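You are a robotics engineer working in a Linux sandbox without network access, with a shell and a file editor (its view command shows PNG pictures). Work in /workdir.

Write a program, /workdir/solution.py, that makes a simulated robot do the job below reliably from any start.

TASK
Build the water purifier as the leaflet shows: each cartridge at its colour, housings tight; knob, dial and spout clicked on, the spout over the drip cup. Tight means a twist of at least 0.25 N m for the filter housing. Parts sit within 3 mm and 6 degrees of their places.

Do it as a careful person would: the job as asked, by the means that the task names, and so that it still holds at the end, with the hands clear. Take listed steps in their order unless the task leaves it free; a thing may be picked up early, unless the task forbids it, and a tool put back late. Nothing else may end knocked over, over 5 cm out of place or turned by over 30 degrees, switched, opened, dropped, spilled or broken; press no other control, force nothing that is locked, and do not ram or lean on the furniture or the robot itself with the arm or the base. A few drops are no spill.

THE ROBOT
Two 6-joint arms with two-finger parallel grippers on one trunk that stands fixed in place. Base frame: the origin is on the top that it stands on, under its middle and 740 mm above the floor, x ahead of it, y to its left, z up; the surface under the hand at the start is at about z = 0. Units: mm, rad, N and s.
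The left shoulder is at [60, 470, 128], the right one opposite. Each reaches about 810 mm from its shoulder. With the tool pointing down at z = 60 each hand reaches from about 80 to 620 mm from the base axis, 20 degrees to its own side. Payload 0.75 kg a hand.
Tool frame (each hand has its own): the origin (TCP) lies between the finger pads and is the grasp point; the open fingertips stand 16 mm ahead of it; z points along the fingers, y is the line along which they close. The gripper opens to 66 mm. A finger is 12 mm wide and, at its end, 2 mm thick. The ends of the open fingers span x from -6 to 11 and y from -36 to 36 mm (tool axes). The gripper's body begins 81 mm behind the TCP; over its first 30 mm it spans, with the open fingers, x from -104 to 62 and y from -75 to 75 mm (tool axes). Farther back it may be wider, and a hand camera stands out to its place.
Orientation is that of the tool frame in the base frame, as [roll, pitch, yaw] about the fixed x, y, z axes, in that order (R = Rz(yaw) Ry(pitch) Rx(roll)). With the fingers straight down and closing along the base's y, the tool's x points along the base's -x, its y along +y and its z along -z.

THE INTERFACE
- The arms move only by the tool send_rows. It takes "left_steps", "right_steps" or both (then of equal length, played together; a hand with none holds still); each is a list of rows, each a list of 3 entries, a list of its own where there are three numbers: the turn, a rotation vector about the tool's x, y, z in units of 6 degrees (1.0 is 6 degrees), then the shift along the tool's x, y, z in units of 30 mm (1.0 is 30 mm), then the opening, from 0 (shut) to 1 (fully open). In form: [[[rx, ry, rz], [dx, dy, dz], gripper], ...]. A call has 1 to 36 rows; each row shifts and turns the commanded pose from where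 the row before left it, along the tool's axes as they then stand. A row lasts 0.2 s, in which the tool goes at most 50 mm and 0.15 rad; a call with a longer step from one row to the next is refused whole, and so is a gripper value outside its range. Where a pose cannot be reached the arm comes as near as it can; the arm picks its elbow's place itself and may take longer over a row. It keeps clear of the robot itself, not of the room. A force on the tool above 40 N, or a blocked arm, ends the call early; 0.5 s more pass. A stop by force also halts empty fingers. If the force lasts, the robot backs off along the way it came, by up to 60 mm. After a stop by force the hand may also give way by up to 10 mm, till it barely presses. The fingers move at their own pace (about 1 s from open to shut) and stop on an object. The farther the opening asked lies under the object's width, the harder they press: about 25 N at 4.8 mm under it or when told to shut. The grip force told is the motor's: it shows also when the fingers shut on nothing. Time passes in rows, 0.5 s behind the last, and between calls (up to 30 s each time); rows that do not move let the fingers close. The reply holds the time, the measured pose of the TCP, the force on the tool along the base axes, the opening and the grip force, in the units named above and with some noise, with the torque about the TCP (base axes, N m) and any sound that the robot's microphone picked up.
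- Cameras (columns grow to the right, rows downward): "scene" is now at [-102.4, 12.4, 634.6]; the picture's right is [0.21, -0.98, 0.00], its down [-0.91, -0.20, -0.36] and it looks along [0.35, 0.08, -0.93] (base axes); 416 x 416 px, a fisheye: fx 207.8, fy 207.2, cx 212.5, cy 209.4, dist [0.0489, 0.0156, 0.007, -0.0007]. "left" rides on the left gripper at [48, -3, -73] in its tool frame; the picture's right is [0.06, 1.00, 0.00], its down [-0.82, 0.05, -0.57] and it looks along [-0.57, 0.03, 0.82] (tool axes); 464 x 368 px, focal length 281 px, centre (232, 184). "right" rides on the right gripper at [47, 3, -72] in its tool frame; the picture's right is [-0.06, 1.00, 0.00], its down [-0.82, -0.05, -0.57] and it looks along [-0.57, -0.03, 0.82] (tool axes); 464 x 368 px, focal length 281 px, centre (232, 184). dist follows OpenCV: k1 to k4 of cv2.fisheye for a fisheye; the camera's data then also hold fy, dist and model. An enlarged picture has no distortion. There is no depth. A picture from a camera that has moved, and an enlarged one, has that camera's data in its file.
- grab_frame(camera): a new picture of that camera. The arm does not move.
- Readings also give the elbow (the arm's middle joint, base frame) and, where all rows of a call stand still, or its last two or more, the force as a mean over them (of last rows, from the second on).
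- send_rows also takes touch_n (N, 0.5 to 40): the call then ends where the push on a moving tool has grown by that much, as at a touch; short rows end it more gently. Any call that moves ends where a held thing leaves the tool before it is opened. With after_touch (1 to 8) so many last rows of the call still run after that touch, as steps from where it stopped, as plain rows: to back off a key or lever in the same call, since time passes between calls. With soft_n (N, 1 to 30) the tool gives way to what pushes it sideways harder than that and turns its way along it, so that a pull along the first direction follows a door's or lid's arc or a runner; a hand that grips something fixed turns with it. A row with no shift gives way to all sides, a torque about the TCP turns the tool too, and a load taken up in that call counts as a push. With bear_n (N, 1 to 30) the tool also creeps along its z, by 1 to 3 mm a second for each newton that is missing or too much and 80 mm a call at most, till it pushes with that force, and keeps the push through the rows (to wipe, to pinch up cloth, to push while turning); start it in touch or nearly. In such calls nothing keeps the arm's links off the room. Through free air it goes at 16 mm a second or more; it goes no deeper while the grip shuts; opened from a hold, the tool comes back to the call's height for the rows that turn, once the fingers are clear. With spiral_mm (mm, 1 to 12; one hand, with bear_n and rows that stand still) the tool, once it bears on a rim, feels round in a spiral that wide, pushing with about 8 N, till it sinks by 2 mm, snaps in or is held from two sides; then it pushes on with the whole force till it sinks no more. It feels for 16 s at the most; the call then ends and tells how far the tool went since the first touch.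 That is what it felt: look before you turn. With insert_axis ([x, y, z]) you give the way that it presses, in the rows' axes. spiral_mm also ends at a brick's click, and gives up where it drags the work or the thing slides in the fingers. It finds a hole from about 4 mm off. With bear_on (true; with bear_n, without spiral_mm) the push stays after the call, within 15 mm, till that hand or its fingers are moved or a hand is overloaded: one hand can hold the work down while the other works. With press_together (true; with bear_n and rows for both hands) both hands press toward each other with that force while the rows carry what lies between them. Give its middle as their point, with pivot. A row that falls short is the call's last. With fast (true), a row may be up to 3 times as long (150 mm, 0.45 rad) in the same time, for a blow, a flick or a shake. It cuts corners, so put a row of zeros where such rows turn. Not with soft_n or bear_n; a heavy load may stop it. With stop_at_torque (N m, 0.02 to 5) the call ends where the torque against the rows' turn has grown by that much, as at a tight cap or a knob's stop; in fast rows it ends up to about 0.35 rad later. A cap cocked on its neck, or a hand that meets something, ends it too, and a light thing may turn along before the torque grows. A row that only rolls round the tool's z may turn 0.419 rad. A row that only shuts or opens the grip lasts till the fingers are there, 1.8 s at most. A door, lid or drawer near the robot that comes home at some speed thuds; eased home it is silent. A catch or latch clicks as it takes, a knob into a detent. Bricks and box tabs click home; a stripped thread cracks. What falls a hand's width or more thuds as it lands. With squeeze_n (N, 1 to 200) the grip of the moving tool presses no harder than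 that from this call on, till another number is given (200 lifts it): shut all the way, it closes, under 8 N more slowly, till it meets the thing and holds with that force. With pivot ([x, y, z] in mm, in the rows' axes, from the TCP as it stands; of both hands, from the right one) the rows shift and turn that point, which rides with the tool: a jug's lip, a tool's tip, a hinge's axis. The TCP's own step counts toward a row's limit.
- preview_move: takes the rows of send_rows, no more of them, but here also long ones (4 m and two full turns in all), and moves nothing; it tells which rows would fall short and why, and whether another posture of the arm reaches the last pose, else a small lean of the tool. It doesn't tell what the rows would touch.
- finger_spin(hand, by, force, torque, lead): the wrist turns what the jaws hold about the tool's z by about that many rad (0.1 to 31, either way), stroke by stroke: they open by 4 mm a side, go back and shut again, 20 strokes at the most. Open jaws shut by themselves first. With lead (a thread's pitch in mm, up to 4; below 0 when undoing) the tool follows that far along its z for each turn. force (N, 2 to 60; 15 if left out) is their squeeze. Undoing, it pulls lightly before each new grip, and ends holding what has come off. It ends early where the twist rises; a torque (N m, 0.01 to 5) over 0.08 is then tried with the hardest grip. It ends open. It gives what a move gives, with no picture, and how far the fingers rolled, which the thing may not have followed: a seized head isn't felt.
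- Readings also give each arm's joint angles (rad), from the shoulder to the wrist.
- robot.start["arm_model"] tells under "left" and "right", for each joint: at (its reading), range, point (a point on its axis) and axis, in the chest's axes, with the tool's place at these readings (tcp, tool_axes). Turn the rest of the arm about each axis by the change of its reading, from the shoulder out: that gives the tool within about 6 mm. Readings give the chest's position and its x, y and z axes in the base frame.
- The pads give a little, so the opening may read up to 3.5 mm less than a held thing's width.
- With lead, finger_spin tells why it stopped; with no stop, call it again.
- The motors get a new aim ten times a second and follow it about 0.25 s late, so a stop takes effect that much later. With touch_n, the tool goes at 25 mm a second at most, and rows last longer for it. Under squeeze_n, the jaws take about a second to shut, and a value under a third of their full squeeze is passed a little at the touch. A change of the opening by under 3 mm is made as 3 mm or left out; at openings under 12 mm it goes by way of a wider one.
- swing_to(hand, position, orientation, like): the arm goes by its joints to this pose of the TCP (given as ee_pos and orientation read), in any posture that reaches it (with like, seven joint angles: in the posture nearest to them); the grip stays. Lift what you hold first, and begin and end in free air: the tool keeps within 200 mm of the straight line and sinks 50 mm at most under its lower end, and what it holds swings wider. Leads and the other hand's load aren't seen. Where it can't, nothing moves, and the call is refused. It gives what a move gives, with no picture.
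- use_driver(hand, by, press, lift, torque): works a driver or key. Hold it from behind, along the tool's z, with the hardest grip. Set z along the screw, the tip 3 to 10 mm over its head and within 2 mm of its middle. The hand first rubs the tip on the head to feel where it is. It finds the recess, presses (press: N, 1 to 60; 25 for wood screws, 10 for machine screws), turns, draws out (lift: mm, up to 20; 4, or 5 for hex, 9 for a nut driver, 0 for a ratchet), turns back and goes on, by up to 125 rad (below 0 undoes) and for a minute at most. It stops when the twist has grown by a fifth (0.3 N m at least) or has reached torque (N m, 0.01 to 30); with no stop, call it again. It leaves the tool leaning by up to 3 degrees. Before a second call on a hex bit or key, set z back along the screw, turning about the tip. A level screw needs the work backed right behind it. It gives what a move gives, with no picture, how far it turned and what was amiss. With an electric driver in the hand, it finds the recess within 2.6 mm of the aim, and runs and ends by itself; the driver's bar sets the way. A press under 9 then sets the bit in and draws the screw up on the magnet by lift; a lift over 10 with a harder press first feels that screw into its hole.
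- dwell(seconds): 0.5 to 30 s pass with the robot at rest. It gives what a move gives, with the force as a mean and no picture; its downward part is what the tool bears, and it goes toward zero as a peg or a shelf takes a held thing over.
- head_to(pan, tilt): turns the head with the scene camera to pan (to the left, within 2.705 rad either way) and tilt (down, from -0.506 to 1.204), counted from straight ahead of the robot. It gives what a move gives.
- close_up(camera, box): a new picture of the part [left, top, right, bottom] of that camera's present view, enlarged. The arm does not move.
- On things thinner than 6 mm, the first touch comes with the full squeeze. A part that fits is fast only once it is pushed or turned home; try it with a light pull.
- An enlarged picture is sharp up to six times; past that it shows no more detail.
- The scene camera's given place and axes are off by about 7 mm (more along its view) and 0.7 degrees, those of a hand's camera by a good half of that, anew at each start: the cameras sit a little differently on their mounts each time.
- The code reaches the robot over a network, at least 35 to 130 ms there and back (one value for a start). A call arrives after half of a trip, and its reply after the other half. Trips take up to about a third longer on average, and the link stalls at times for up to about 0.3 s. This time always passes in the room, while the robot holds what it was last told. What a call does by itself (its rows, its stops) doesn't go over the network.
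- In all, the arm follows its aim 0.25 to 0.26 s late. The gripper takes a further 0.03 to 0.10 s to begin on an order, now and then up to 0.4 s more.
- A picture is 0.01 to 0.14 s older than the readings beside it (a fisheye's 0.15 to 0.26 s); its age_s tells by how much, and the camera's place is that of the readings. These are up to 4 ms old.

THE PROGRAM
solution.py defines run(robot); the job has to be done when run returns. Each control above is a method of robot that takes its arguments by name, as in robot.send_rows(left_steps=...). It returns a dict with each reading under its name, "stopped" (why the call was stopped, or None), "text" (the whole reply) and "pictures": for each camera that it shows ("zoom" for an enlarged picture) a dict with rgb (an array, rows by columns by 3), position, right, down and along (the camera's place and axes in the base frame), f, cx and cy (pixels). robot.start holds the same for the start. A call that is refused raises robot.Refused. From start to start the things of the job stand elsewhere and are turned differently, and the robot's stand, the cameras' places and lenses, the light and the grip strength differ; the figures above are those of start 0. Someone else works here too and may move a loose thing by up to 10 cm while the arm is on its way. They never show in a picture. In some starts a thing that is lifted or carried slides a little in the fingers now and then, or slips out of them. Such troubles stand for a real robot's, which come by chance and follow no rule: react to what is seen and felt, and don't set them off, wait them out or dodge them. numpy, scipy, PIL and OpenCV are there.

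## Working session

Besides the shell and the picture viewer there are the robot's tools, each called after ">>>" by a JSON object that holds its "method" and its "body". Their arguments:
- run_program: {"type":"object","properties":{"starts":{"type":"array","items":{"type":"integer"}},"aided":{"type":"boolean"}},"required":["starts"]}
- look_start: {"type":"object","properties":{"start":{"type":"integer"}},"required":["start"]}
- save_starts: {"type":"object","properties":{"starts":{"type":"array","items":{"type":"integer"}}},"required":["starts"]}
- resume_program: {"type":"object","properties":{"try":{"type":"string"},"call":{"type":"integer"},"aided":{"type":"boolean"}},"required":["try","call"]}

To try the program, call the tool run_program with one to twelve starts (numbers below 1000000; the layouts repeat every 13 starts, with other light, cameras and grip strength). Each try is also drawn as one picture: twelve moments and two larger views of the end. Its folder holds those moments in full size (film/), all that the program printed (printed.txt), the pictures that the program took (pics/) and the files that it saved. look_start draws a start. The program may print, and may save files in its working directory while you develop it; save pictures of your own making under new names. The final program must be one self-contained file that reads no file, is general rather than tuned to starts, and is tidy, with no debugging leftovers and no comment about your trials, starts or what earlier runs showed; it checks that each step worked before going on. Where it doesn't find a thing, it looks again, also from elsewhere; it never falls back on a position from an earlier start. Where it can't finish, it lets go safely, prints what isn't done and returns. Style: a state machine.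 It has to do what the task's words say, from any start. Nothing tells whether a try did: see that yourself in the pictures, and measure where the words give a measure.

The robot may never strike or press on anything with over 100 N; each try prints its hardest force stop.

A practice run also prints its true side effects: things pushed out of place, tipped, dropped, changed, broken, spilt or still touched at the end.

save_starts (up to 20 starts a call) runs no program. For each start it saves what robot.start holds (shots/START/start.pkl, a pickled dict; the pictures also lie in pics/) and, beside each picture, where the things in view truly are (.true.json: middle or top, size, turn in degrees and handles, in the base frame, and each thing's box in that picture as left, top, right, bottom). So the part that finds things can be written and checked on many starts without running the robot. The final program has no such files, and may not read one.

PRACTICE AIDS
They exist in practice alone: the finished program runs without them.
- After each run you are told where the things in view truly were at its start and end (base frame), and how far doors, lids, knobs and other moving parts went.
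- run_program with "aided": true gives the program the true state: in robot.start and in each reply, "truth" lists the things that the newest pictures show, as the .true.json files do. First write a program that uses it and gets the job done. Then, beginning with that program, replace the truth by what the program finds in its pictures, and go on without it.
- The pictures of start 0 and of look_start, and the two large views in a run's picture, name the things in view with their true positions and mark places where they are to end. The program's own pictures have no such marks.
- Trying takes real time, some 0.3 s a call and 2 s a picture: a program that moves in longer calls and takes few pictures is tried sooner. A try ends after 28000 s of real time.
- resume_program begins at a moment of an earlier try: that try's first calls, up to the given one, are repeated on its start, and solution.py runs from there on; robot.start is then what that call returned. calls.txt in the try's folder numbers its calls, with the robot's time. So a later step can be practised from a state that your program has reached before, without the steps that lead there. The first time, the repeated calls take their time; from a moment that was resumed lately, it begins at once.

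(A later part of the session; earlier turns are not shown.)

```bash
cd /workdir/dev; cat src/50_planning.py src/60_survey.py
```

```text
# ---------------------------------------------------------------- planning

BACK_OFF = 60.0  # along the fingers, before a grasp and after a release
HOVER = 10.0  # under a part that waits over its place
LIFT = 25.0  # off the table
HOOK_TILTS = 13 * DEG, 7 * DEG  # of a ring, as it is dipped over its head and as it is let go
CRAMPED = 4.0  # what a stance loses if the hand barely clears what is around


def clearance(points, solids, limit=26.0):
    """The least distance of each set of points (..., n, 3) from the solids, up to the limit."""
    flat = points.reshape(-1, 3)
    least = np.full(len(flat), float(limit))
    x, y, z = np.ascontiguousarray(flat.T, np.float32)
    for solid in solids:
        reach = np.abs(solid.pose[:3, :3]) @ np.r_[solid.half[:1], solid.half[-2:]] + limit
        low, high = np.float32([solid.pose[:3, 3] - reach, solid.pose[:3, 3] + reach])
        near = np.flatnonzero((z < high[2]) & (x > low[0]) & (x < high[0]) & (y > low[1]) & (y < high[1]))
        if len(near):
            least[near] = np.minimum(least[near], solid.distance(flat[near]))
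    return least.reshape(points.shape[:-1]).min(-1)


def surface_points(shape, around=10):
    """Points over the outside of a shape's cylinders."""
    points = []
    for solid in shape.solids:
        radius, half = solid.half
        rings = grid(np.arange(around) * 2 * np.pi / around, np.linspace(-half, half, 2 + int(half / 10)))
        points.append(carry(solid.pose, np.c_[radius * np.cos(rings[:, 0]), radius * np.sin(rings[:, 0]), rings[:, 1]]))
    return np.concatenate(points)


def spread_over(poses, points):
    return points @ np.swapaxes(poses[..., :3, :3], -1, -2) + poses[..., None, :3, 3]


def arm_clearance(arm, q, points, solids, limit=26.0):
    """Room of the hand's points and of the arm's links from the solids and the table."""
    elbow, wrist, tool = arm.links(q)
    hand = spread_over(tool, points)
    links = elbow[..., None, :] + np.linspace(0, 1, 8)[:, None] * (wrist - elbow)[..., None, :]
    return np.min([clearance(hand, solids, limit), hand[..., 2].min(-1), clearance(links, solids, limit + 38) - 38], 0)


def plan_path(arm, goal, points, solids, margin=35.0):
    """Corners of a way through joint space that keeps a margin, except near its own ends."""
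    start = arm.joints
    ends = np.array([start, goal])
    end_room = arm_clearance(arm, ends, points, solids, margin + 5)
    end_points = spread_over(arm.forward(ends), points[::12])
    random = np.random.default_rng(0)

    def is_free(a, b):
        q = np.linspace(a, b, 3 + int(np.abs(b - a) @ (45, 45, 30, 16, 16, 9)))
        spots = spread_over(arm.forward(q), points[::12])
        gone = np.linalg.norm(spots[:, None] - end_points, axis=-1).max(-1)
        needed = np.minimum(margin, (end_room - 3 + 0.25 * np.maximum(gone - 20, 0)).min(1))
        return np.all(arm_clearance(arm, q, points, solids, margin + 5) >= needed)

    def raised(q, up, back):
        pose = arm.forward(q)
        inward = unit((arm.shoulder - pose[:3, 3]) * (1, 1, 0))
        lifted, room = arm.solve(shifted(pose, up * UP + back * inward))
        return lifted if room > 0 and np.abs(lifted - q).max() < 1.2 else q - np.array([0, up / 520, 0, 0, 0, 0])

    if is_free(start, goal):
        return [start, goal]
    lifts = [(0, 0), (50, 0), (100, 0), (100, 50), (160, 0), (170, 70), (240, 50), (300, 100)]
    exits = [[(up, q) for up, back in lifts for q in [raised(end, up, back)] if not up or is_free(end, q)]
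             for end in ends]
    for _, a, b in sorted(((i + j, a, b) for i, a in exits[0] for j, b in exits[1]), key=lambda way: way[0]):
        if is_free(a, b):
            return [start, a, b, goal]
    trees = [[[end, q] for _, q in found] for end, found in zip(ends, exits)]
    for attempt in range(500):
        grown, other = trees[attempt % 2], trees[1 - attempt % 2]
        branch = grown[random.integers(len(grown))]
        q = branch[-1] + random.normal((0, -0.1, 0, 0, 0, 0), (0.15, 0.15, 0.2, 0.2, 0.25, 0.4))
        if arm.solve(arm.forward(q))[1] < 0 or q[4] < 0.2 or not is_free(branch[-1], q):
            continue
        grown.append(branch + [q])
        for far in sorted(other, key=lambda way: way[-1][1])[:2]:
            if is_free(q, far[-1]):
                way = grown[-1] + far[::-1]
                return way[::-1] if attempt % 2 else way
    if margin > 12:
        return plan_path(arm, goal, points, solids, margin / 2)
    raise Trouble("no free way for the arm")


def spread_for(kind, letting_go=False):
    """The opening with which the fingers come to a part or leave it."""
    return min(kind.width + (10 if kind.wall or letting_go else 20), FULL_OPENING)


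def pinches(kind, hold):
    """Tool poses in a part's own frame for one way to take it, and their leans."""
    slim = hold.past == 0
    leans = np.array([0, 8, 16, 24, 31, 37, 43, 48] + ([] if slim else [56, 65, 75, 85, 95])) * DEG
    bearings, leans, aside, rolls = grid(np.arange(hold.sides) * 2 * np.pi / hold.sides, np.r_[leans, -leans[1:]],
                                         np.unique([-kind.wall, kind.wall]), span(0.41 * bool(hold.out), 0.2)).T
    axes = turn(0, rolls) @ tool_axes(bearings, leans)
    pads = PINCH - hold.past * UP + slim * 2.75 * np.sign(leans)[:, None] * X_AXIS + aside[:, None] * Y_AXIS
    heights = hold.height + slim * 2.5 * np.abs(np.sin(leans))
    return pose_of(axes, heights[:, None] * UP + hold.out * X_AXIS - (axes @ pads[..., None])[..., 0]), np.abs(leans)


@cache
def grasps_of(kind):
    """The tool poses in a part's own frame that keep the hand clear of the part, what each costs,
    and what more it costs to push with it."""
    found, solids = [], kind.shape.solids
    for hold in kind.holds:
        grasps, leans = pinches(kind, hold)
        fits = clearance(spread_over(grasps, hand_points(kind.width)[FINGER_POINTS:]), solids) > 8
        if kind is SWAN_NECK:
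            for distance in np.arange(0, BACK_OFF, 8):
                fits &= clearance(spread_over(backed(grasps, distance), hand_points(spread_for(kind))), solids) > 6
            flat = np.abs(grasps[:, 0, 1]) < 0.01
            for opening in (kind.width, kind.width + 12):
                fits &= flat | (clearance(spread_over(grasps, hand_points(opening)), solids[2:]) > 8)
        costs = hold.cost + (3.0 if kind.wall else 0.6) * leans[fits]
        found.append((grasps[fits], costs, np.full(len(costs), hold.out / 50)))
    return [np.concatenate(column) for column in zip(*found)]


def backed(tool, distance=BACK_OFF):
    return shifted(tool, -distance * tool[..., :3, 2])


def stance_quality(arm, tools, rise, opening, solids, shut=None):
    """How well the arm can stand at tool poses, come to them along the fingers, shut them so far
    and rise from them: at most 2, and minus infinity if it cannot."""
    if len(tools) > 400:
        return np.concatenate([stance_quality(arm, some, rise, opening, solids, shut)
                               for some in np.array_split(tools, len(tools) // 300 + 1)])
    ways = np.stack([tools, backed(tools), shifted(tools, rise * UP), backed(tools, BACK_OFF / 2),
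                     shifted(tools, rise / 2 * UP)], 1)
    q, room = arm.solve(ways)
    room = room.min(1)
    able = (room > 0) & (np.ptp(q, axis=1).max(1) < 1.0)
    if shut is not None:
        able &= clearance(spread_over(tools, hand_points(shut)[:TIP_POINTS]), solids) > 0
    quality = np.full(len(tools), -np.inf)
    if able.any():
        points = hand_points(opening)
        tips = spread_over(shifted(tools[able], 6 * UP), points[:TIP_POINTS])
        tips = np.minimum(clearance(tips, solids), tips[..., 2].min(-1))
        rest = arm_clearance(arm, q[able], points[TIP_POINTS:], solids).min(1)
        twist = np.abs(q[able, 0, 3]) * 0.15 + np.abs(q[able, 0, 5]) * 0.05 + np.abs(tools[able, 2, 1])
        least = np.minimum(tips + 1, rest)
        cramped = np.select([least > 5, least > -1], [0, CRAMPED + 0.3 * (5 - least)], np.inf)
        quality[able] = np.minimum(room[able] / 0.3, 1) ** 0.5 + np.minimum(rest / 25, 1) - twist - cramped
    return quality


def hooked(grasps, tilt):
    """Grasps of a ring, turned about its held wall so that its free side dips."""
    wall = (grasps @ np.r_[PINCH, 1])[..., :3] * (1, 1, 0)
    axes = rotation(np.cross(unit(wall), UP) * tilt)
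    return pose_of(axes, wall - (axes @ wall[..., None])[..., 0]) @ grasps


# ------------------------------------------------------------- head camera

def fisheye_pixels(picture, points):
    c = carry(inverse(camera_pose(picture)), points)
    angle = np.arctan2(np.hypot(c[:, 0], c[:, 1]), c[:, 2])
    bent = angle * np.polyval([*picture["dist"][::-1], 1], angle ** 2)
    return (picture["cx"], picture["cy"]) + unit(c[:, :2]) * bent[:, None] * (picture["f"], picture["fy"])


class HeadCamera:
    """Joins enlarged pictures into one view that looks straight down from the head."""
    area = np.array([(-20.0, -720.0), (720.0, 660.0)])
    tile = 340.0

    def __init__(self, rig):
        self.rig = rig
        self.correction = np.eye(4)
        self.angles = self.wide = None

    def turn_to(self, pan, tilt):
        if (pan, tilt) != self.angles:
            self.rig.take(self.rig.robot.head_to(pan=pan, tilt=tilt))
            self.rig.take(self.rig.robot.dwell(seconds=0.5))
            self.angles, self.wide = (pan, tilt), self.rig.robot.grab_frame(camera="scene")["pictures"]["scene"]

    def look(self):
        low, high = self.area
        camera = camera_pose(self.wide) @ self.correction
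        eye = camera[:3, 3]
        size = np.ceil(high - low).astype(int)[::-1]
        overhead = pose_of(np.array([[0, -1, 0], [-1, 0, 0], [0, 0, -1]]), eye)
        centre = (high - eye[:2])[::-1]
        pixels = grid(np.arange(size[1]) + 0.5, np.arange(size[0]) + 0.5).reshape(size[1], size[0], 2)
        table = np.dstack([high - pixels, np.zeros(size[::-1])]).astype(np.float32)
        total, weights = np.zeros((size[1], size[0], 3), np.float32), np.zeros((size[1], size[0], 1), np.float32)
        counts = np.ceil((high - low) / (self.tile * 1.1)).astype(int)
        half = (high - low) / counts / 2
        middles = low + half * (1 + 2 * grid(*map(np.arange, counts)))
        for middle in middles[np.argsort(np.abs(middles[:, 1]) + 0.01 * middles[:, 0])]:
            corners = np.c_[middle + (half + 25) * grid((-1, 0, 1), (-1, 0, 1)), np.zeros(9)]
            outline = fisheye_pixels(self.wide, corners)
            side = min(np.ptp(outline, axis=0).max(), 300)
            corner = np.clip((outline.min(0) + outline.max(0) - side) / 2, 0, self.wide["rgb"].shape[0] - side)
            window = np.round(np.r_[corner, corner + side]).astype(int).tolist()
            picture = self.rig.robot.close_up(camera="scene", box=window)["pictures"]["zoom"]
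            tile = View(picture["rgb"], picture["f"], (picture["cx"], picture["cy"]), camera)
            spots = tile.project(table)[0].astype(np.float32)
            colours = cv2.remap(tile.rgb, spots - 0.5, None, cv2.INTER_CUBIC).clip(0)
            border = np.minimum(spots, np.subtract(tile.rgb.shape[1::-1], spots)).min(-1, keepdims=True)
            weight = (np.clip(border - 3, 0, 60) ** 2).astype(np.float32)
            shared = (weight[..., 0] > 0) & (weights[..., 0] > 0)
            if shared.sum() > 500:
                colours *= np.median((total[shared] / weights[shared] + 1) / (colours[shared] + 1), axis=0)
            total += colours * weight
            weights += weight
        free = cv2.erode((weights[..., 0] > 0).astype(np.float32), np.ones((7, 7)))
        view = View(total / np.maximum(weights, 1e-6), eye[2], centre, overhead, free)
        for arm in self.rig.arms:
            for points in arm.outline():
                view.cover(points, 4)
        return view


def find_base(view):
    """The purifier's base in an overhead view, by its likeness to a white slab with labels and heads."""
    cell = 3.0
    grey = cv2.resize(view.rgb.min(2), None, fx=1 / cell, fy=1 / cell, interpolation=cv2.INTER_AREA)
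    grey = cv2.copyMakeBorder(grey, 40, 40, 40, 40, cv2.BORDER_CONSTANT, value=float(np.median(grey)))
    spots = -grid(span(62, 1), span(62, 1)) * cell * (1 - DECK / view.eye[2])
    found = []
    for yaw in np.arange(0, 360, 4) * DEG:
        p = spots @ turn(2, yaw)[:2, :2]
        shade = np.where((np.abs(p) < BASE.half).all(1), 1.0, 0.45)
        for head in BASE.heads:
            shade[np.linalg.norm(p - head[:2], axis=1) < 25] = 0.5
        for label in BASE.labels[1:]:
            shade[(np.abs(p - label[:2]) < (33, 8)).all(1)] = 0.2
        near = (np.abs(p) < np.add(BASE.half, 12)).all(1)
        pattern = ((shade - shade[near].mean()) * near).reshape(125, 125).astype(np.float32)
        likeness = cv2.matchTemplate(grey, pattern, cv2.TM_CCORR)
        row, column = np.unravel_index(likeness.argmax(), likeness.shape)
        ray = view.rays((np.array([column, row]) + 62.5 - 40) * cell)
        place = view.eye + ray * (DECK - view.eye[2]) / ray[2] - DECK * UP
        found.append((likeness.max(), pose_of(turn(2, yaw), place)))
    found.sort(key=lambda item: -item[0])
    fits = [fit_shape([view], BASE, pose, [0.015, 0.015, 0.1, 20, 20, 8], 9) for _, pose in found[:8]]
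    return max(fits, key=lambda fit: fit.found * fit.visible)


def level(pose, height=0.0):
    return pose_of(turn(2, heading(pose)), (*pose[:2, 3], height))


# ------------------------------------------------------------- calibration

class Calibration:
    """Finds the offsets of the joints and the cameras' true places from sightings of the
    purifier's base and of the fingers."""
    arm_spread = np.array([0.02, 0.006, 0.006, 0.06, 0.04, 0.06, 0.007, 0.007, 0.007, 4, 4, 6, 4, 2.5, 1.5])
    head_spread = np.array([0.012, 0.012, 0.012, 7, 7, 10])
    slack = np.array([0.003, 0.003, 0.003, 0.5, 0.5, 0.5])

    def __init__(self, arms, head, view, fit):
        self.arms, self.head = arms, head
        self.head_camera = camera_pose(head.wide)
        self.sightings = []
        self.first_base = self.base = level(fit.pose)
        self.state = np.zeros(39)
        self.add(None, None, self.head_camera @ head.correction, fit)

    def add(self, arm, joints, camera, fit):
        """Notes a fit: of the base, or of the fingers if an arm but no joints are given."""
        lever = np.eye(6)
        lever[3:, :3] = -np.cross(np.eye(3), fit.pose[:3, 3] - carry(camera, UP * 150))
        doubt = np.linalg.inv(fit.information / 4 + np.diag([1, 1, 1, 1e-4, 1e-4, 1e-4]))
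        if joints is not None:
            doubt += lever @ np.diag(self.slack ** 2) @ lever.T
        whiten = np.linalg.inv(np.linalg.cholesky(doubt))
        self.sightings.append((arm, joints, camera, fit.pose, whiten))

    def apply(self, state):
        for i, arm in enumerate(self.arms):
            x = state[15 * i:15 * i + 15] * self.arm_spread
            arm.offsets, arm.mount, arm.shoulder = x[:6], nudged(arm.told_mount, x[6:12]), arm.told_shoulder + x[12:]
        self.head.correction = inverse(self.head_camera) @ nudged(self.head_camera, state[30:36] * self.head_spread)
        self.base = nudged(self.first_base, np.r_[0, 0, state[36] * 0.1, state[37:] * 40, 0])

    def misses(self, state):
        self.apply(state)
        misses = [state]
        for arm, joints, camera, seen, whiten in self.sightings:
            if arm is None:
                relative = inverse(self.head_camera @ self.head.correction) @ self.base
            elif joints is None:
                relative = inverse(arm.mount)
            else:
                relative = inverse(arm.forward(joints + arm.offsets) @ arm.mount) @ self.base
            miss = whiten @ step_between(seen, camera @ relative)
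            misses.append(miss / (1 + miss @ miss / 40) ** 0.3)
        return np.concatenate(misses)

    def solve(self):
        self.state = least_squares(self.misses, self.state, max_nfev=12).x
        self.apply(self.state)

    def see_fingers(self, arm):
        picture = arm.rig.robot.grab_frame(camera=arm.side)["pictures"][arm.side]
        view = View(picture["rgb"], picture["f"], (picture["cx"], picture["cy"]), arm.mount)
        fingers = Fingers(arm.opening)
        guesses = pose_of(place=grid(span(14, 1.5), span(12, 1.5), span(18, 2)))
        fits = [fit_shape([view], fingers, pose, [0.007] * 3 + [6] * 3, 3, expected=np.eye(4))
                for pose in best_poses(view, fingers, guesses, 2.0, 3, 3)]
        fit = max(fits, key=lambda fit: fit.found)
        if fit.found > 0.7:
            self.add(arm, None, view.pose, fit)
        return fit.found > 0.7

    def see_base(self, arm, doubt):
        """Looks at the base from where the arm is; doubt is how far off (rad) the camera may point."""
        view = arm.look()
        turns = grid(span(doubt, 0.015), span(doubt, 0.015), span(doubt, 0.035)) @ view.pose[:3, :3].T
        about = pose_of(place=view.eye - 60 * view.pose[:3, 2])
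        guesses = about @ pose_of(rotation(turns)) @ inverse(about) @ self.base
        fits = [fit_shape([view], BASE, pose, [0.1] * 3 + [20] * 3, 7)
                for pose in best_poses(view, BASE, guesses, 2.0, 3, 6)]
        fit = max(fits, key=lambda fit: fit.found * fit.visible)
        good = fit.found > 0.6 and fit.visible > 0.25
        if good:
            self.add(arm, arm.read_joints, view.pose, fit)
            self.solve()
        return good
```

```bash
cd /workdir/dev; cat src/40_arm.py src/10_geometry.py
```

```text
# -------------------------------------------------------------------- arms

UPPER_ARM, ELBOW_BEND = np.hypot(300, 59.55), np.arctan2(59.55, 300)
FOREARM, HAND = 300.0, 199.7
FULL_OPENING = 66.0
WAIST_LIMIT = 1.37  # about here the shoulder meets the trunk
TOOL_IN_LINK = np.array([[0.0, 0, 1], [0, 1, 0], [-1, 0, 0]])
POINTING_DOWN = np.diag([-1.0, 1, -1])
PINCH = np.array([3.0, 0.0, 16.0])  # the middle between the fingertips, in the tool's frame
TIP_POINTS, FINGER_POINTS = 24, 84  # so many of the hand's points lie on the fingertips and on the fingers
# By how much (rad) each joint stays behind its aim.
SAG, SAG_PER_MM = np.array([0, 4, -10, 0, 0, 0]) / 1000, np.array([0, -5e-5, 0, 0, 0, 0])
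FRICTION = np.array([4.6, 10, 7, 3, 3, 4]) / 1000
STIFFNESS = np.array([43, 265, 227, 78, 37, 10.4]) * 1000  # of the joints, in N mm / rad


class Trouble(Exception):
    """A step did not work; the state machine decides what to try next."""


def tool_axes(bearing, lean):
    """Fingers level with each other, pointing down and leaning toward the bearing."""
    return turn(2, bearing) @ turn(1, -np.asarray(lean, float)) @ POINTING_DOWN


def hand_points(opening):
    """Points on the hand's surface in the tool's frame; the fingers come first."""
    fingers = []
    for z, back, front, inner, outer in ((16, -2, 8.5, 0, 2), (6, -6, 11, 0.5, 6.5), (-6, -10, 14, 1, 11),
                                         (-20, -15, 18, 2, 16), (-34, -21, 22, 3, 21), (-48, -26, 27, 3, 24),
                                         (-64, -22, 22, 3, 24)):
        fingers += [(x, side * (opening / 2 + y), z) for side in (-1, 1) for x in (back, (back + front) / 2, front)
                    for y in (inner, outer)]
    bar = grid((-21, 1, 23), np.linspace(-75, 75, 9), (-72, -102))
    camera = grid((26, 42, 62), (-9, 9), (-71, -92))
    block = [(x, y, z) for x, z in ((-36, -80), (-62, -103), (-78, -96), (-95, -89), (-113, -118), (-72, -137))
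             for y in (-22, 0, 22)]
    wrist = [(33 * np.cos(a), 33 * np.sin(a), z) for z in (-125, -160, -195, -225) for a in np.arange(6) * 60 * DEG]
    return np.concatenate([fingers, bar, camera, block, wrist])


class Arm:
    """One arm with its camera. Joints and poses are the true ones unless named as read or aimed."""

    def __init__(self, rig, side):
        self.rig, self.side = rig, side
        start = rig.reading
        model = start["arm_model"][side]
        self.sign = np.sign(model["axis"][0][2])
        self.shoulder = self.told_shoulder = np.add(model["point"][1], start["chest position"])
        self.limits = np.delete(model["range"], 2, 0)
        self.limits[0] = np.clip(self.limits[0], -2.0, WAIST_LIMIT)
        self.offsets = np.zeros(6)
        picture = start["pictures"][side]
        self.told_mount = inverse(self.read_pose) @ camera_pose(picture)
        self.mount = self.told_mount
        self.focal = picture["f"]
        self.size = np.array(picture["rgb"].shape[1::-1])
        self.jaw = 1.0
        self.aim = self.read_joints
        self.aim_known = False
        self.drift, self.friction = np.zeros(6), FRICTION

    # kinematics

    def links(self, q):
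        """The elbow, the wrist and the tool's pose."""
        q = np.moveaxis(np.asarray(q, float), -1, 0)
        waist = turn(2, self.sign * q[0])
        elbow = self.shoulder + (waist @ turn(1, q[1] + ELBOW_BEND))[..., 2] * UPPER_ARM
        forearm = waist @ turn(1, q[1] + q[2] - np.pi / 2)
        wrist = elbow + forearm[..., 0] * FOREARM
        hand = forearm @ turn(0, self.sign * q[3]) @ turn(1, q[4]) @ turn(0, self.sign * q[5])
        return elbow, wrist, pose_of(hand @ TOOL_IN_LINK, wrist + hand[..., 0] * HAND)

    def forward(self, q):
        return self.links(q)[2]

    def told(self, q):
        """The tool's pose as the robot reckons it from read joints."""
        return shifted(self.forward(q), self.told_shoulder - self.shoulder)

    def solve(self, pose):
        """Joints for tool poses, and how much room (rad) they leave to every limit; below 0: out of reach."""
        d = pose[..., :3, 3] - pose[..., :3, 2] * HAND - self.shoulder
        reach = np.linalg.norm(d, axis=-1)
        waist = np.arctan2(d[..., 1], d[..., 0])
        raised = np.arccos(np.clip((UPPER_ARM ** 2 + reach ** 2 - FOREARM ** 2) / (2 * UPPER_ARM * reach), -1, 1))
        bent = np.arccos(np.clip((reach ** 2 - UPPER_ARM ** 2 - FOREARM ** 2) / (2 * UPPER_ARM * FOREARM), -1, 1))
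        shoulder = np.arctan2(np.hypot(d[..., 0], d[..., 1]), d[..., 2]) - raised - ELBOW_BEND
        elbow = bent + ELBOW_BEND
        forearm = turn(2, waist) @ turn(1, shoulder + elbow - np.pi / 2)
        m = np.swapaxes(forearm, -1, -2) @ pose[..., :3, :3] @ TOOL_IN_LINK.T
        q = np.stack([self.sign * waist, shoulder, elbow, self.sign * np.arctan2(m[..., 1, 0], -m[..., 2, 0]),
                      np.arccos(np.clip(m[..., 0, 0], -1, 1)), self.sign * np.arctan2(m[..., 0, 1], m[..., 0, 2])], -1)
        read = q - self.offsets
        room = np.minimum(read - self.limits[:, 0], self.limits[:, 1] - read).min(-1) - 0.04
        return q, np.min([room, bent - 0.2, np.minimum(q, read)[..., 4] - 0.2, 2.4 - np.abs(q[..., 3])], 0)

    def joint_step(self, q, pose, target):
        """The small change of joints that moves the tool from the pose to the target."""
        scale = np.array([150, 150, 150, 1, 1, 1])
        here = self.forward(q)
        slopes = np.stack([step_between(here, t) for t in self.forward(q + 1e-5 * np.eye(6))], 1) * 1e5
        slopes *= scale[:, None]
        return np.linalg.solve(slopes.T @ slopes + 100 * np.eye(6), slopes.T @ (step_between(pose, target) * scale))

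    def levers(self, q, point):
        """How far a point of the tool moves with each joint (3 x 6, mm / rad)."""
        return ((self.forward(q + 1e-5 * np.eye(6)) - self.forward(q))[:, :3] @ np.r_[point, 1]).T * 1e5

    def pushing(self, pose, force):
        """The joints to aim at for the fingertips to push with a force, if something holds them at the pose."""
        q = self.solve(pose)[0]
        return q + force @ self.levers(q, PINCH) / STIFFNESS

    def outline(self):
        """Sets of points whose hulls hold the arm."""
        elbow, wrist, tool = self.links(self.joints)
        cube = grid(*[(-42, 42)] * 3)
        hand = Fingers(self.opening).hulls() + [hand_points(self.opening)[FINGER_POINTS:]]
        return [np.vstack([self.shoulder + cube, elbow + cube]), np.vstack([elbow + cube, wrist + cube])] + [
            carry(tool, points) for points in hand]

    def solids(self):
        elbow, wrist, tool = self.links(self.joints)
        side = self.opening / 2
        hand = [box((-113, -75, -137), (62, 75, -70)), box((-27, -side - 50, -70), (27, side + 50, -25)),
                box((-15, -side - 16, -25), (18, side + 16, 16)), cylinder(42, -HAND - 40, -100)]
        return [rod(self.shoulder, elbow, 48), rod(elbow, wrist, 42)] + [solid.placed(tool) for solid in hand]

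    # readings

    def reads(self, name):
        return self.rig.reading[f"{self.side}_{name}"]

    @property
    def read_pose(self):
        return pose_of(Rotation.from_euler("xyz", self.reads("orientation")).as_matrix(), self.reads("ee_pos"))

    @property
    def read_joints(self):
        q = np.delete(self.reads("joint angles"), 2)
        return q + self.joint_step(q, self.told(q), self.read_pose)

    @property
    def joints(self):
        return self.read_joints + self.offsets

    @property
    def pose(self):
        return self.forward(self.joints)

    @property
    def opening(self):
        return self.reads("grip_width")

    # motion

    def lag(self, q, way):
        """How far the aim must lead joints that move in the given ways, against weight and friction."""
        lever = np.linalg.norm(self.links(q)[1][:2] - self.shoulder[:2])
        return SAG + lever * SAG_PER_MM + self.friction * way + self.drift

    def send(self, rows, **options):
        """Plays rows. Returns why they were stopped, or None."""
        self.rig.take(self.rig.robot.send_rows(**{f"{self.side}_steps": rows}, **options))
        reply = self.rig.reading
        return reply["stopped"] or ("out of reach" if "out of reach" in reply["text"] else None)

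    def rest(self):
        """Aims the joints afresh at where they stand, after a call that left the aim unknown."""
        self.aim = self.read_joints
        aim = self.aim + self.lag(self.aim, 0)
        pose = self.told(aim)
        try:
            self.rig.take(self.rig.robot.swing_to(
                hand=self.side, position=pose[:3, 3].tolist(), like=np.insert(aim, 2, 0).tolist(),
                orientation=Rotation.from_matrix(pose[:3, :3]).as_euler("xyz").tolist()))
            self.aim, self.aim_known = aim, True
        except self.rig.robot.Refused:
            self.aim_known = False

    def press(self, force):
        """Bears straight down on what holds the hand up, and eases off again."""
        forces = np.minimum(np.arange(1, 13) / 8, 1) * force
        self.follow([self.pushing(self.pose, -UP * push) for push in forces], free=False, relax=False)
        self.ease()

    def ease(self):
        self.follow([self.joints] * 2, free=False)

    def follow(self, path, free=True, relax=True, **options):
        """Plays a path of joints, one row each, and takes the aim's lead back at its end if it is to relax.
        A move through free air also tells how the aim has drifted. Returns why it was stopped, or None."""
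        start = last = self.read_joints
        way, aims = np.zeros(6), [self.aim]
        for i, q in enumerate(np.asarray(path) - self.offsets):
            moves = np.abs(q - last) > 7e-4
            way, last = np.where(moves, np.sign(q - last), way), np.where(moves, q, last)
            self.drift = self.drift * (0.87 if i else 1)
            aims.append(last + self.lag(last, way))
        if relax:
            aims += [aims[-1]] * 2 + [last + self.lag(last, 0)]
        rows = []
        poses = self.forward(aims)
        for before, after in zip(poses, poses[1:]):
            step = step_between(np.eye(4), inverse(before) @ after)
            parts = int(max(np.linalg.norm(step[:3]) / 0.145, np.linalg.norm(step[3:]) / 48)) + 1
            for i in range(parts):
                shift = rotation(-step[:3] * i / parts) @ step[3:] / parts
                rows.append([(step[:3] / parts / (6 * DEG)).tolist(), (shift / 30).tolist(), self.jaw])
        for some in np.array_split(np.arange(len(rows)), -(-len(rows) // 36)):
            stopped = self.send([rows[i] for i in some], **options)
            if stopped:
                self.rest()
                return stopped
        self.aim = aims[-1]
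        note(self, last, way)  #dev
        if free:
            now = self.read_joints
            went = np.where(way != 0, way, np.sign(now - start) * (np.abs(now - start) > 0.0015))
            miss = np.clip(last - now + self.friction * (way - went) / 2, -0.012, 0.012)
            self.drift = self.drift + 0.7 * miss * np.abs(went)
            self.friction = np.clip(self.friction + 0.04 * miss * way, 0.6 * FRICTION, 1.4 * FRICTION)
        return None

    def line(self, target, speed):
        """Joints along the straight way to a tool pose, a row's travel apart."""
        start = self.pose
        step = step_between(start, target)
        count = int(max(np.linalg.norm(step[3:]) / (speed * 0.2), np.linalg.norm(step[:3]) / 0.08)) + 1
        path, room = self.solve(nudged(start, np.arange(1, count + 1)[:, None] / count * step))
        if room.min() < -0.17 or np.abs(np.diff([self.joints, *path], axis=0)).max() > 0.8:
            raise Trouble("a straight move leaves the arm's reach")
        return path

    def glide(self, target, speed=80, **options):
        stopped = self.follow(self.line(target, speed), **options)
        if stopped:
            raise Trouble(f"the {self.side} arm was stopped: {stopped}")

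    def settle(self, target, within, point=PINCH, upright=1.0, tries=8):
        """Works against the joints' friction till a point of the tool is where the target has it.
        upright tells how much a miss in height counts."""
        for attempt in range(tries + 1):
            q = self.joints
            miss = carry(target, point) - carry(self.pose, point)
            blocked = np.abs(self.drift).max() > 0.024
            askew = np.linalg.norm(step_between(self.pose, target)[:3]) > 0.015
            if np.linalg.norm(miss * (1, 1, upright)) < within and not askew or attempt == tries or blocked:
                return np.linalg.norm(miss)
            step = self.joint_step(q, self.pose, target)
            if not askew:
                slopes = self.levers(q, point).T[:3]
                step = np.r_[np.linalg.solve(slopes @ slopes.T + 400 * np.eye(3), slopes @ miss), 0, 0, 0]
                step[np.abs(step) < 8e-4] = 0
            stopped = self.follow([q + step], relax=False)
            if stopped:
                raise Trouble(f"the {self.side} arm was stopped: {stopped}")

    def travel(self, corners):
        """Runs through a list of joints, easing in and out."""
        corners = np.array(corners)
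        dense = np.concatenate([np.linspace(a, b, 25, endpoint=False) for a, b in zip(corners, corners[1:])]
                               + [corners[-1:]])
        poses = self.forward(dense)
        shift = np.linalg.norm(np.diff(poses[:, :3, 3], axis=0), axis=1) / 42
        spin = Rotation.from_matrix(np.swapaxes(poses[:-1, :3, :3], 1, 2) @ poses[1:, :3, :3]).magnitude() / 0.13
        clock = np.r_[0, np.cumsum(np.max([shift, spin, np.abs(np.diff(dense, axis=0)).max(1) / 0.17], 0))]
        pace = np.ones(int(clock[-1]) + 3)
        pace[[0, -1]], pace[[1, -2]] = 0.3, np.minimum(pace[[1, -2]], 0.7)
        ticks = np.cumsum(pace) / pace.sum() * clock[-1]
        stopped = self.follow(np.stack([np.interp(ticks, clock, joint) for joint in dense.T], 1))
        if stopped:
            raise Trouble(f"the {self.side} arm was stopped: {stopped}")

    def set_jaw(self, opening, squeeze=200):
        self.jaw = float(np.clip(opening / FULL_OPENING, 0, 1))
        self.send([[[0, 0, 0], [0, 0, 0], self.jaw]], squeeze_n=squeeze)

    # pictures

    def look(self, around=None, zoom=1.0):
        """A picture of the hand camera with the fingers masked; enlarged around a point if asked."""
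        if around is None or zoom <= 1:
            picture = self.rig.robot.grab_frame(camera=self.side)["pictures"][self.side]
        else:
            c = carry(inverse(self.pose @ self.mount), around)
            half = self.size / 2 / zoom
            middle = np.clip(self.size / 2 + self.focal * c[:2] / max(c[2], 1), half, self.size - half)
            window = np.round(np.r_[middle - half, middle + half]).astype(int).tolist()
            picture = self.rig.robot.close_up(camera=self.side, box=window)["pictures"]["zoom"]
        read = camera_pose(picture) @ inverse(self.told_mount)
        self.rig.take({f"{self.side}_ee_pos": read[:3, 3],
                       f"{self.side}_orientation": Rotation.from_matrix(read[:3, :3]).as_euler("xyz")})
        pose = self.pose
        view = View(picture["rgb"], picture["f"], (picture["cx"], picture["cy"]), pose @ self.mount)
        for hull in Fingers(self.opening).hulls():
            view.cover(carry(pose, hull), 3 + view.f / 140)
        return view

    def close_look(self, middle, size):
        """A wide picture, and an enlarged one of a thing unless it fills the wide one."""
        zoom = min(0.95 * np.linalg.norm(middle - carry(self.pose, self.mount[:3, 3])) / size, 4)
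        return [self.look()] + ([self.look(middle, zoom)] if zoom > 1.3 else [])


def camera_pose(picture):
    axes = np.stack([picture["right"], picture["down"], picture["along"]], 1)
    return pose_of(Rotation.from_matrix(axes).as_matrix(), picture["position"])


class Rig:
    """The robot and its newest readings."""

    def __init__(self, robot):
        self.robot = robot
        self.reading = dict(robot.start)
        self.sounds = []
        self.arms = [Arm(self, side) for side in ("left", "right")]

    def take(self, reply):
        self.reading.update(reply)
        for line in reply.get("text", "").splitlines():
            if line.startswith("heard:"):
                self.sounds += line[6:].replace(",", " ").split()


"""Builds the three-stage water purifier of the leaflet.

The program finds the parts with the head camera, calibrates both arms on the
purifier's base, and then runs a state machine over the leaflet's steps. Each
part is looked at again by the hand before it is taken, measured in the
fingers, brought over its place, felt home and checked.

Units are mm, rad and N. A pose is a 4 x 4 matrix in the robot's base frame.
"""
from contextlib import suppress
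from dataclasses import dataclass, field
from functools import cache
from itertools import product

import cv2
import numpy as np
from scipy.optimize import least_squares
from scipy.spatial.transform import Rotation
from scipy.stats import theilslopes

# ---------------------------------------------------------------- geometry

X_AXIS, Y_AXIS, UP = np.eye(3)
DEG = np.pi / 180


def unit(v):
    return v / np.maximum(np.linalg.norm(v, axis=-1, keepdims=True), 1e-9)


def wrap(angle):
    return (angle + np.pi) % (2 * np.pi) - np.pi


def angle_between(a, b):
    return np.arccos(np.clip(np.sum(unit(a) * unit(b), axis=-1), -1, 1))


def turn(axis, angle):
    """Rotation matrices about coordinate axis 0, 1 or 2."""
    angle = np.asarray(angle, float)
    i, j = (axis + 1) % 3, (axis + 2) % 3
    m = np.zeros(angle.shape + (3, 3))
    m[..., axis, axis] = 1
    m[..., i, i] = m[..., j, j] = np.cos(angle)
    m[..., j, i] = np.sin(angle)
    m[..., i, j] = -m[..., j, i]
    return m


def rotation(vector):
    return Rotation.from_rotvec(vector).as_matrix()


def rotation_vector(matrix):
    return Rotation.from_matrix(matrix).as_rotvec()


def swing(a, b):
    """The smallest rotation that takes direction a to direction b."""
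    return rotation(unit(np.cross(a, b)) * angle_between(a, b))


def pose_of(axes=np.eye(3), place=(0, 0, 0)):
    axes, place = np.asarray(axes, float), np.asarray(place, float)
    pose = np.zeros(np.broadcast_shapes(axes.shape[:-2], place.shape[:-1]) + (4, 4))
    pose[..., :3, :3], pose[..., :3, 3], pose[..., 3, 3] = axes, place, 1
    return pose


def inverse(pose):
    axes = np.swapaxes(pose[..., :3, :3], -1, -2)
    return pose_of(axes, -(axes @ pose[..., :3, 3:])[..., 0])


def carry(pose, points):
    """Points of a pose's own frame in the outer frame."""
    return np.asarray(points, float) @ pose[:3, :3].T + pose[:3, 3]


def shifted(pose, by):
    return pose_of(pose[..., :3, :3], pose[..., :3, 3] + by)


def nudged(pose, step):
    """The pose turned about its own origin by step[:3] and shifted by step[3:], in outer axes."""
    step = np.asarray(step, float)
    return pose_of(rotation(step[..., :3]) @ pose[:3, :3], pose[:3, 3] + step[..., 3:])


def step_between(a, b):
    """The step that nudges pose a onto pose b."""
    return np.r_[rotation_vector(b[:3, :3] @ a[:3, :3].T), b[:3, 3] - a[:3, 3]]


def heading(pose):
    return np.arctan2(pose[1, 0], pose[0, 0])


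def grid(*axes):
    return np.stack(np.meshgrid(*axes, indexing="ij"), -1).reshape(-1, len(axes))


def span(half, step):
    count = int(half / step)
    return np.arange(-count, count + 1) * step


@dataclass
class Solid:
    """A cylinder (radius, half height) or a box (three half sizes) about a pose."""
    pose: np.ndarray
    half: tuple

    def placed(self, pose):
        return Solid(pose @ self.pose, self.half)

    def distance(self, points):
        p = np.abs((points - self.pose[:3, 3]) @ self.pose[:3, :3])
        if len(self.half) == 2:
            p = np.stack([np.hypot(p[..., 0], p[..., 1]), p[..., 2]], -1)
        d = p - self.half
        return np.linalg.norm(np.maximum(d, 0), axis=-1) + np.minimum(d.max(-1), 0)

    def hides(self, points, eye, margin):
        """Whether the lines of sight from the eye to the points pass through the solid."""
        back = inverse(self.pose)
        p = carry(back, points)
        d = carry(back, eye) - p
        d[np.abs(d) < 1e-9] = 1e-9
        half = np.add(self.half, margin)
        flat = slice(2, 3) if len(half) == 2 else slice(0, 3)
        limit = half[-1:] if len(half) == 2 else half
        a, b = (-limit - p[:, flat]) / d[:, flat], (limit - p[:, flat]) / d[:, flat]
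        enter, leave = np.minimum(a, b).max(1), np.maximum(a, b).min(1)
        if len(half) == 2:
            dd = (d[:, :2] ** 2).sum(1)
            middle = -(p[:, :2] * d[:, :2]).sum(1) / dd
            chord = middle ** 2 - ((p[:, :2] ** 2).sum(1) - half[0] ** 2) / dd
            root = np.sqrt(np.maximum(chord, 0))
            enter, leave = np.maximum(enter, middle - root), np.minimum(leave, middle + root)
        return (np.maximum(enter, 0) < leave) & (leave < 1)


def cylinder(radius, low, high, at=(0, 0)):
    return Solid(pose_of(place=(*at, (low + high) / 2)), (radius, (high - low) / 2))


def box(low, high):
    return Solid(pose_of(place=np.add(low, high) / 2), tuple(np.subtract(high, low) / 2))


def rod(start, end, radius):
    along = np.subtract(end, start)
    return Solid(pose_of(swing(UP, along), np.add(start, end) / 2), (radius, np.linalg.norm(along) / 2))
```

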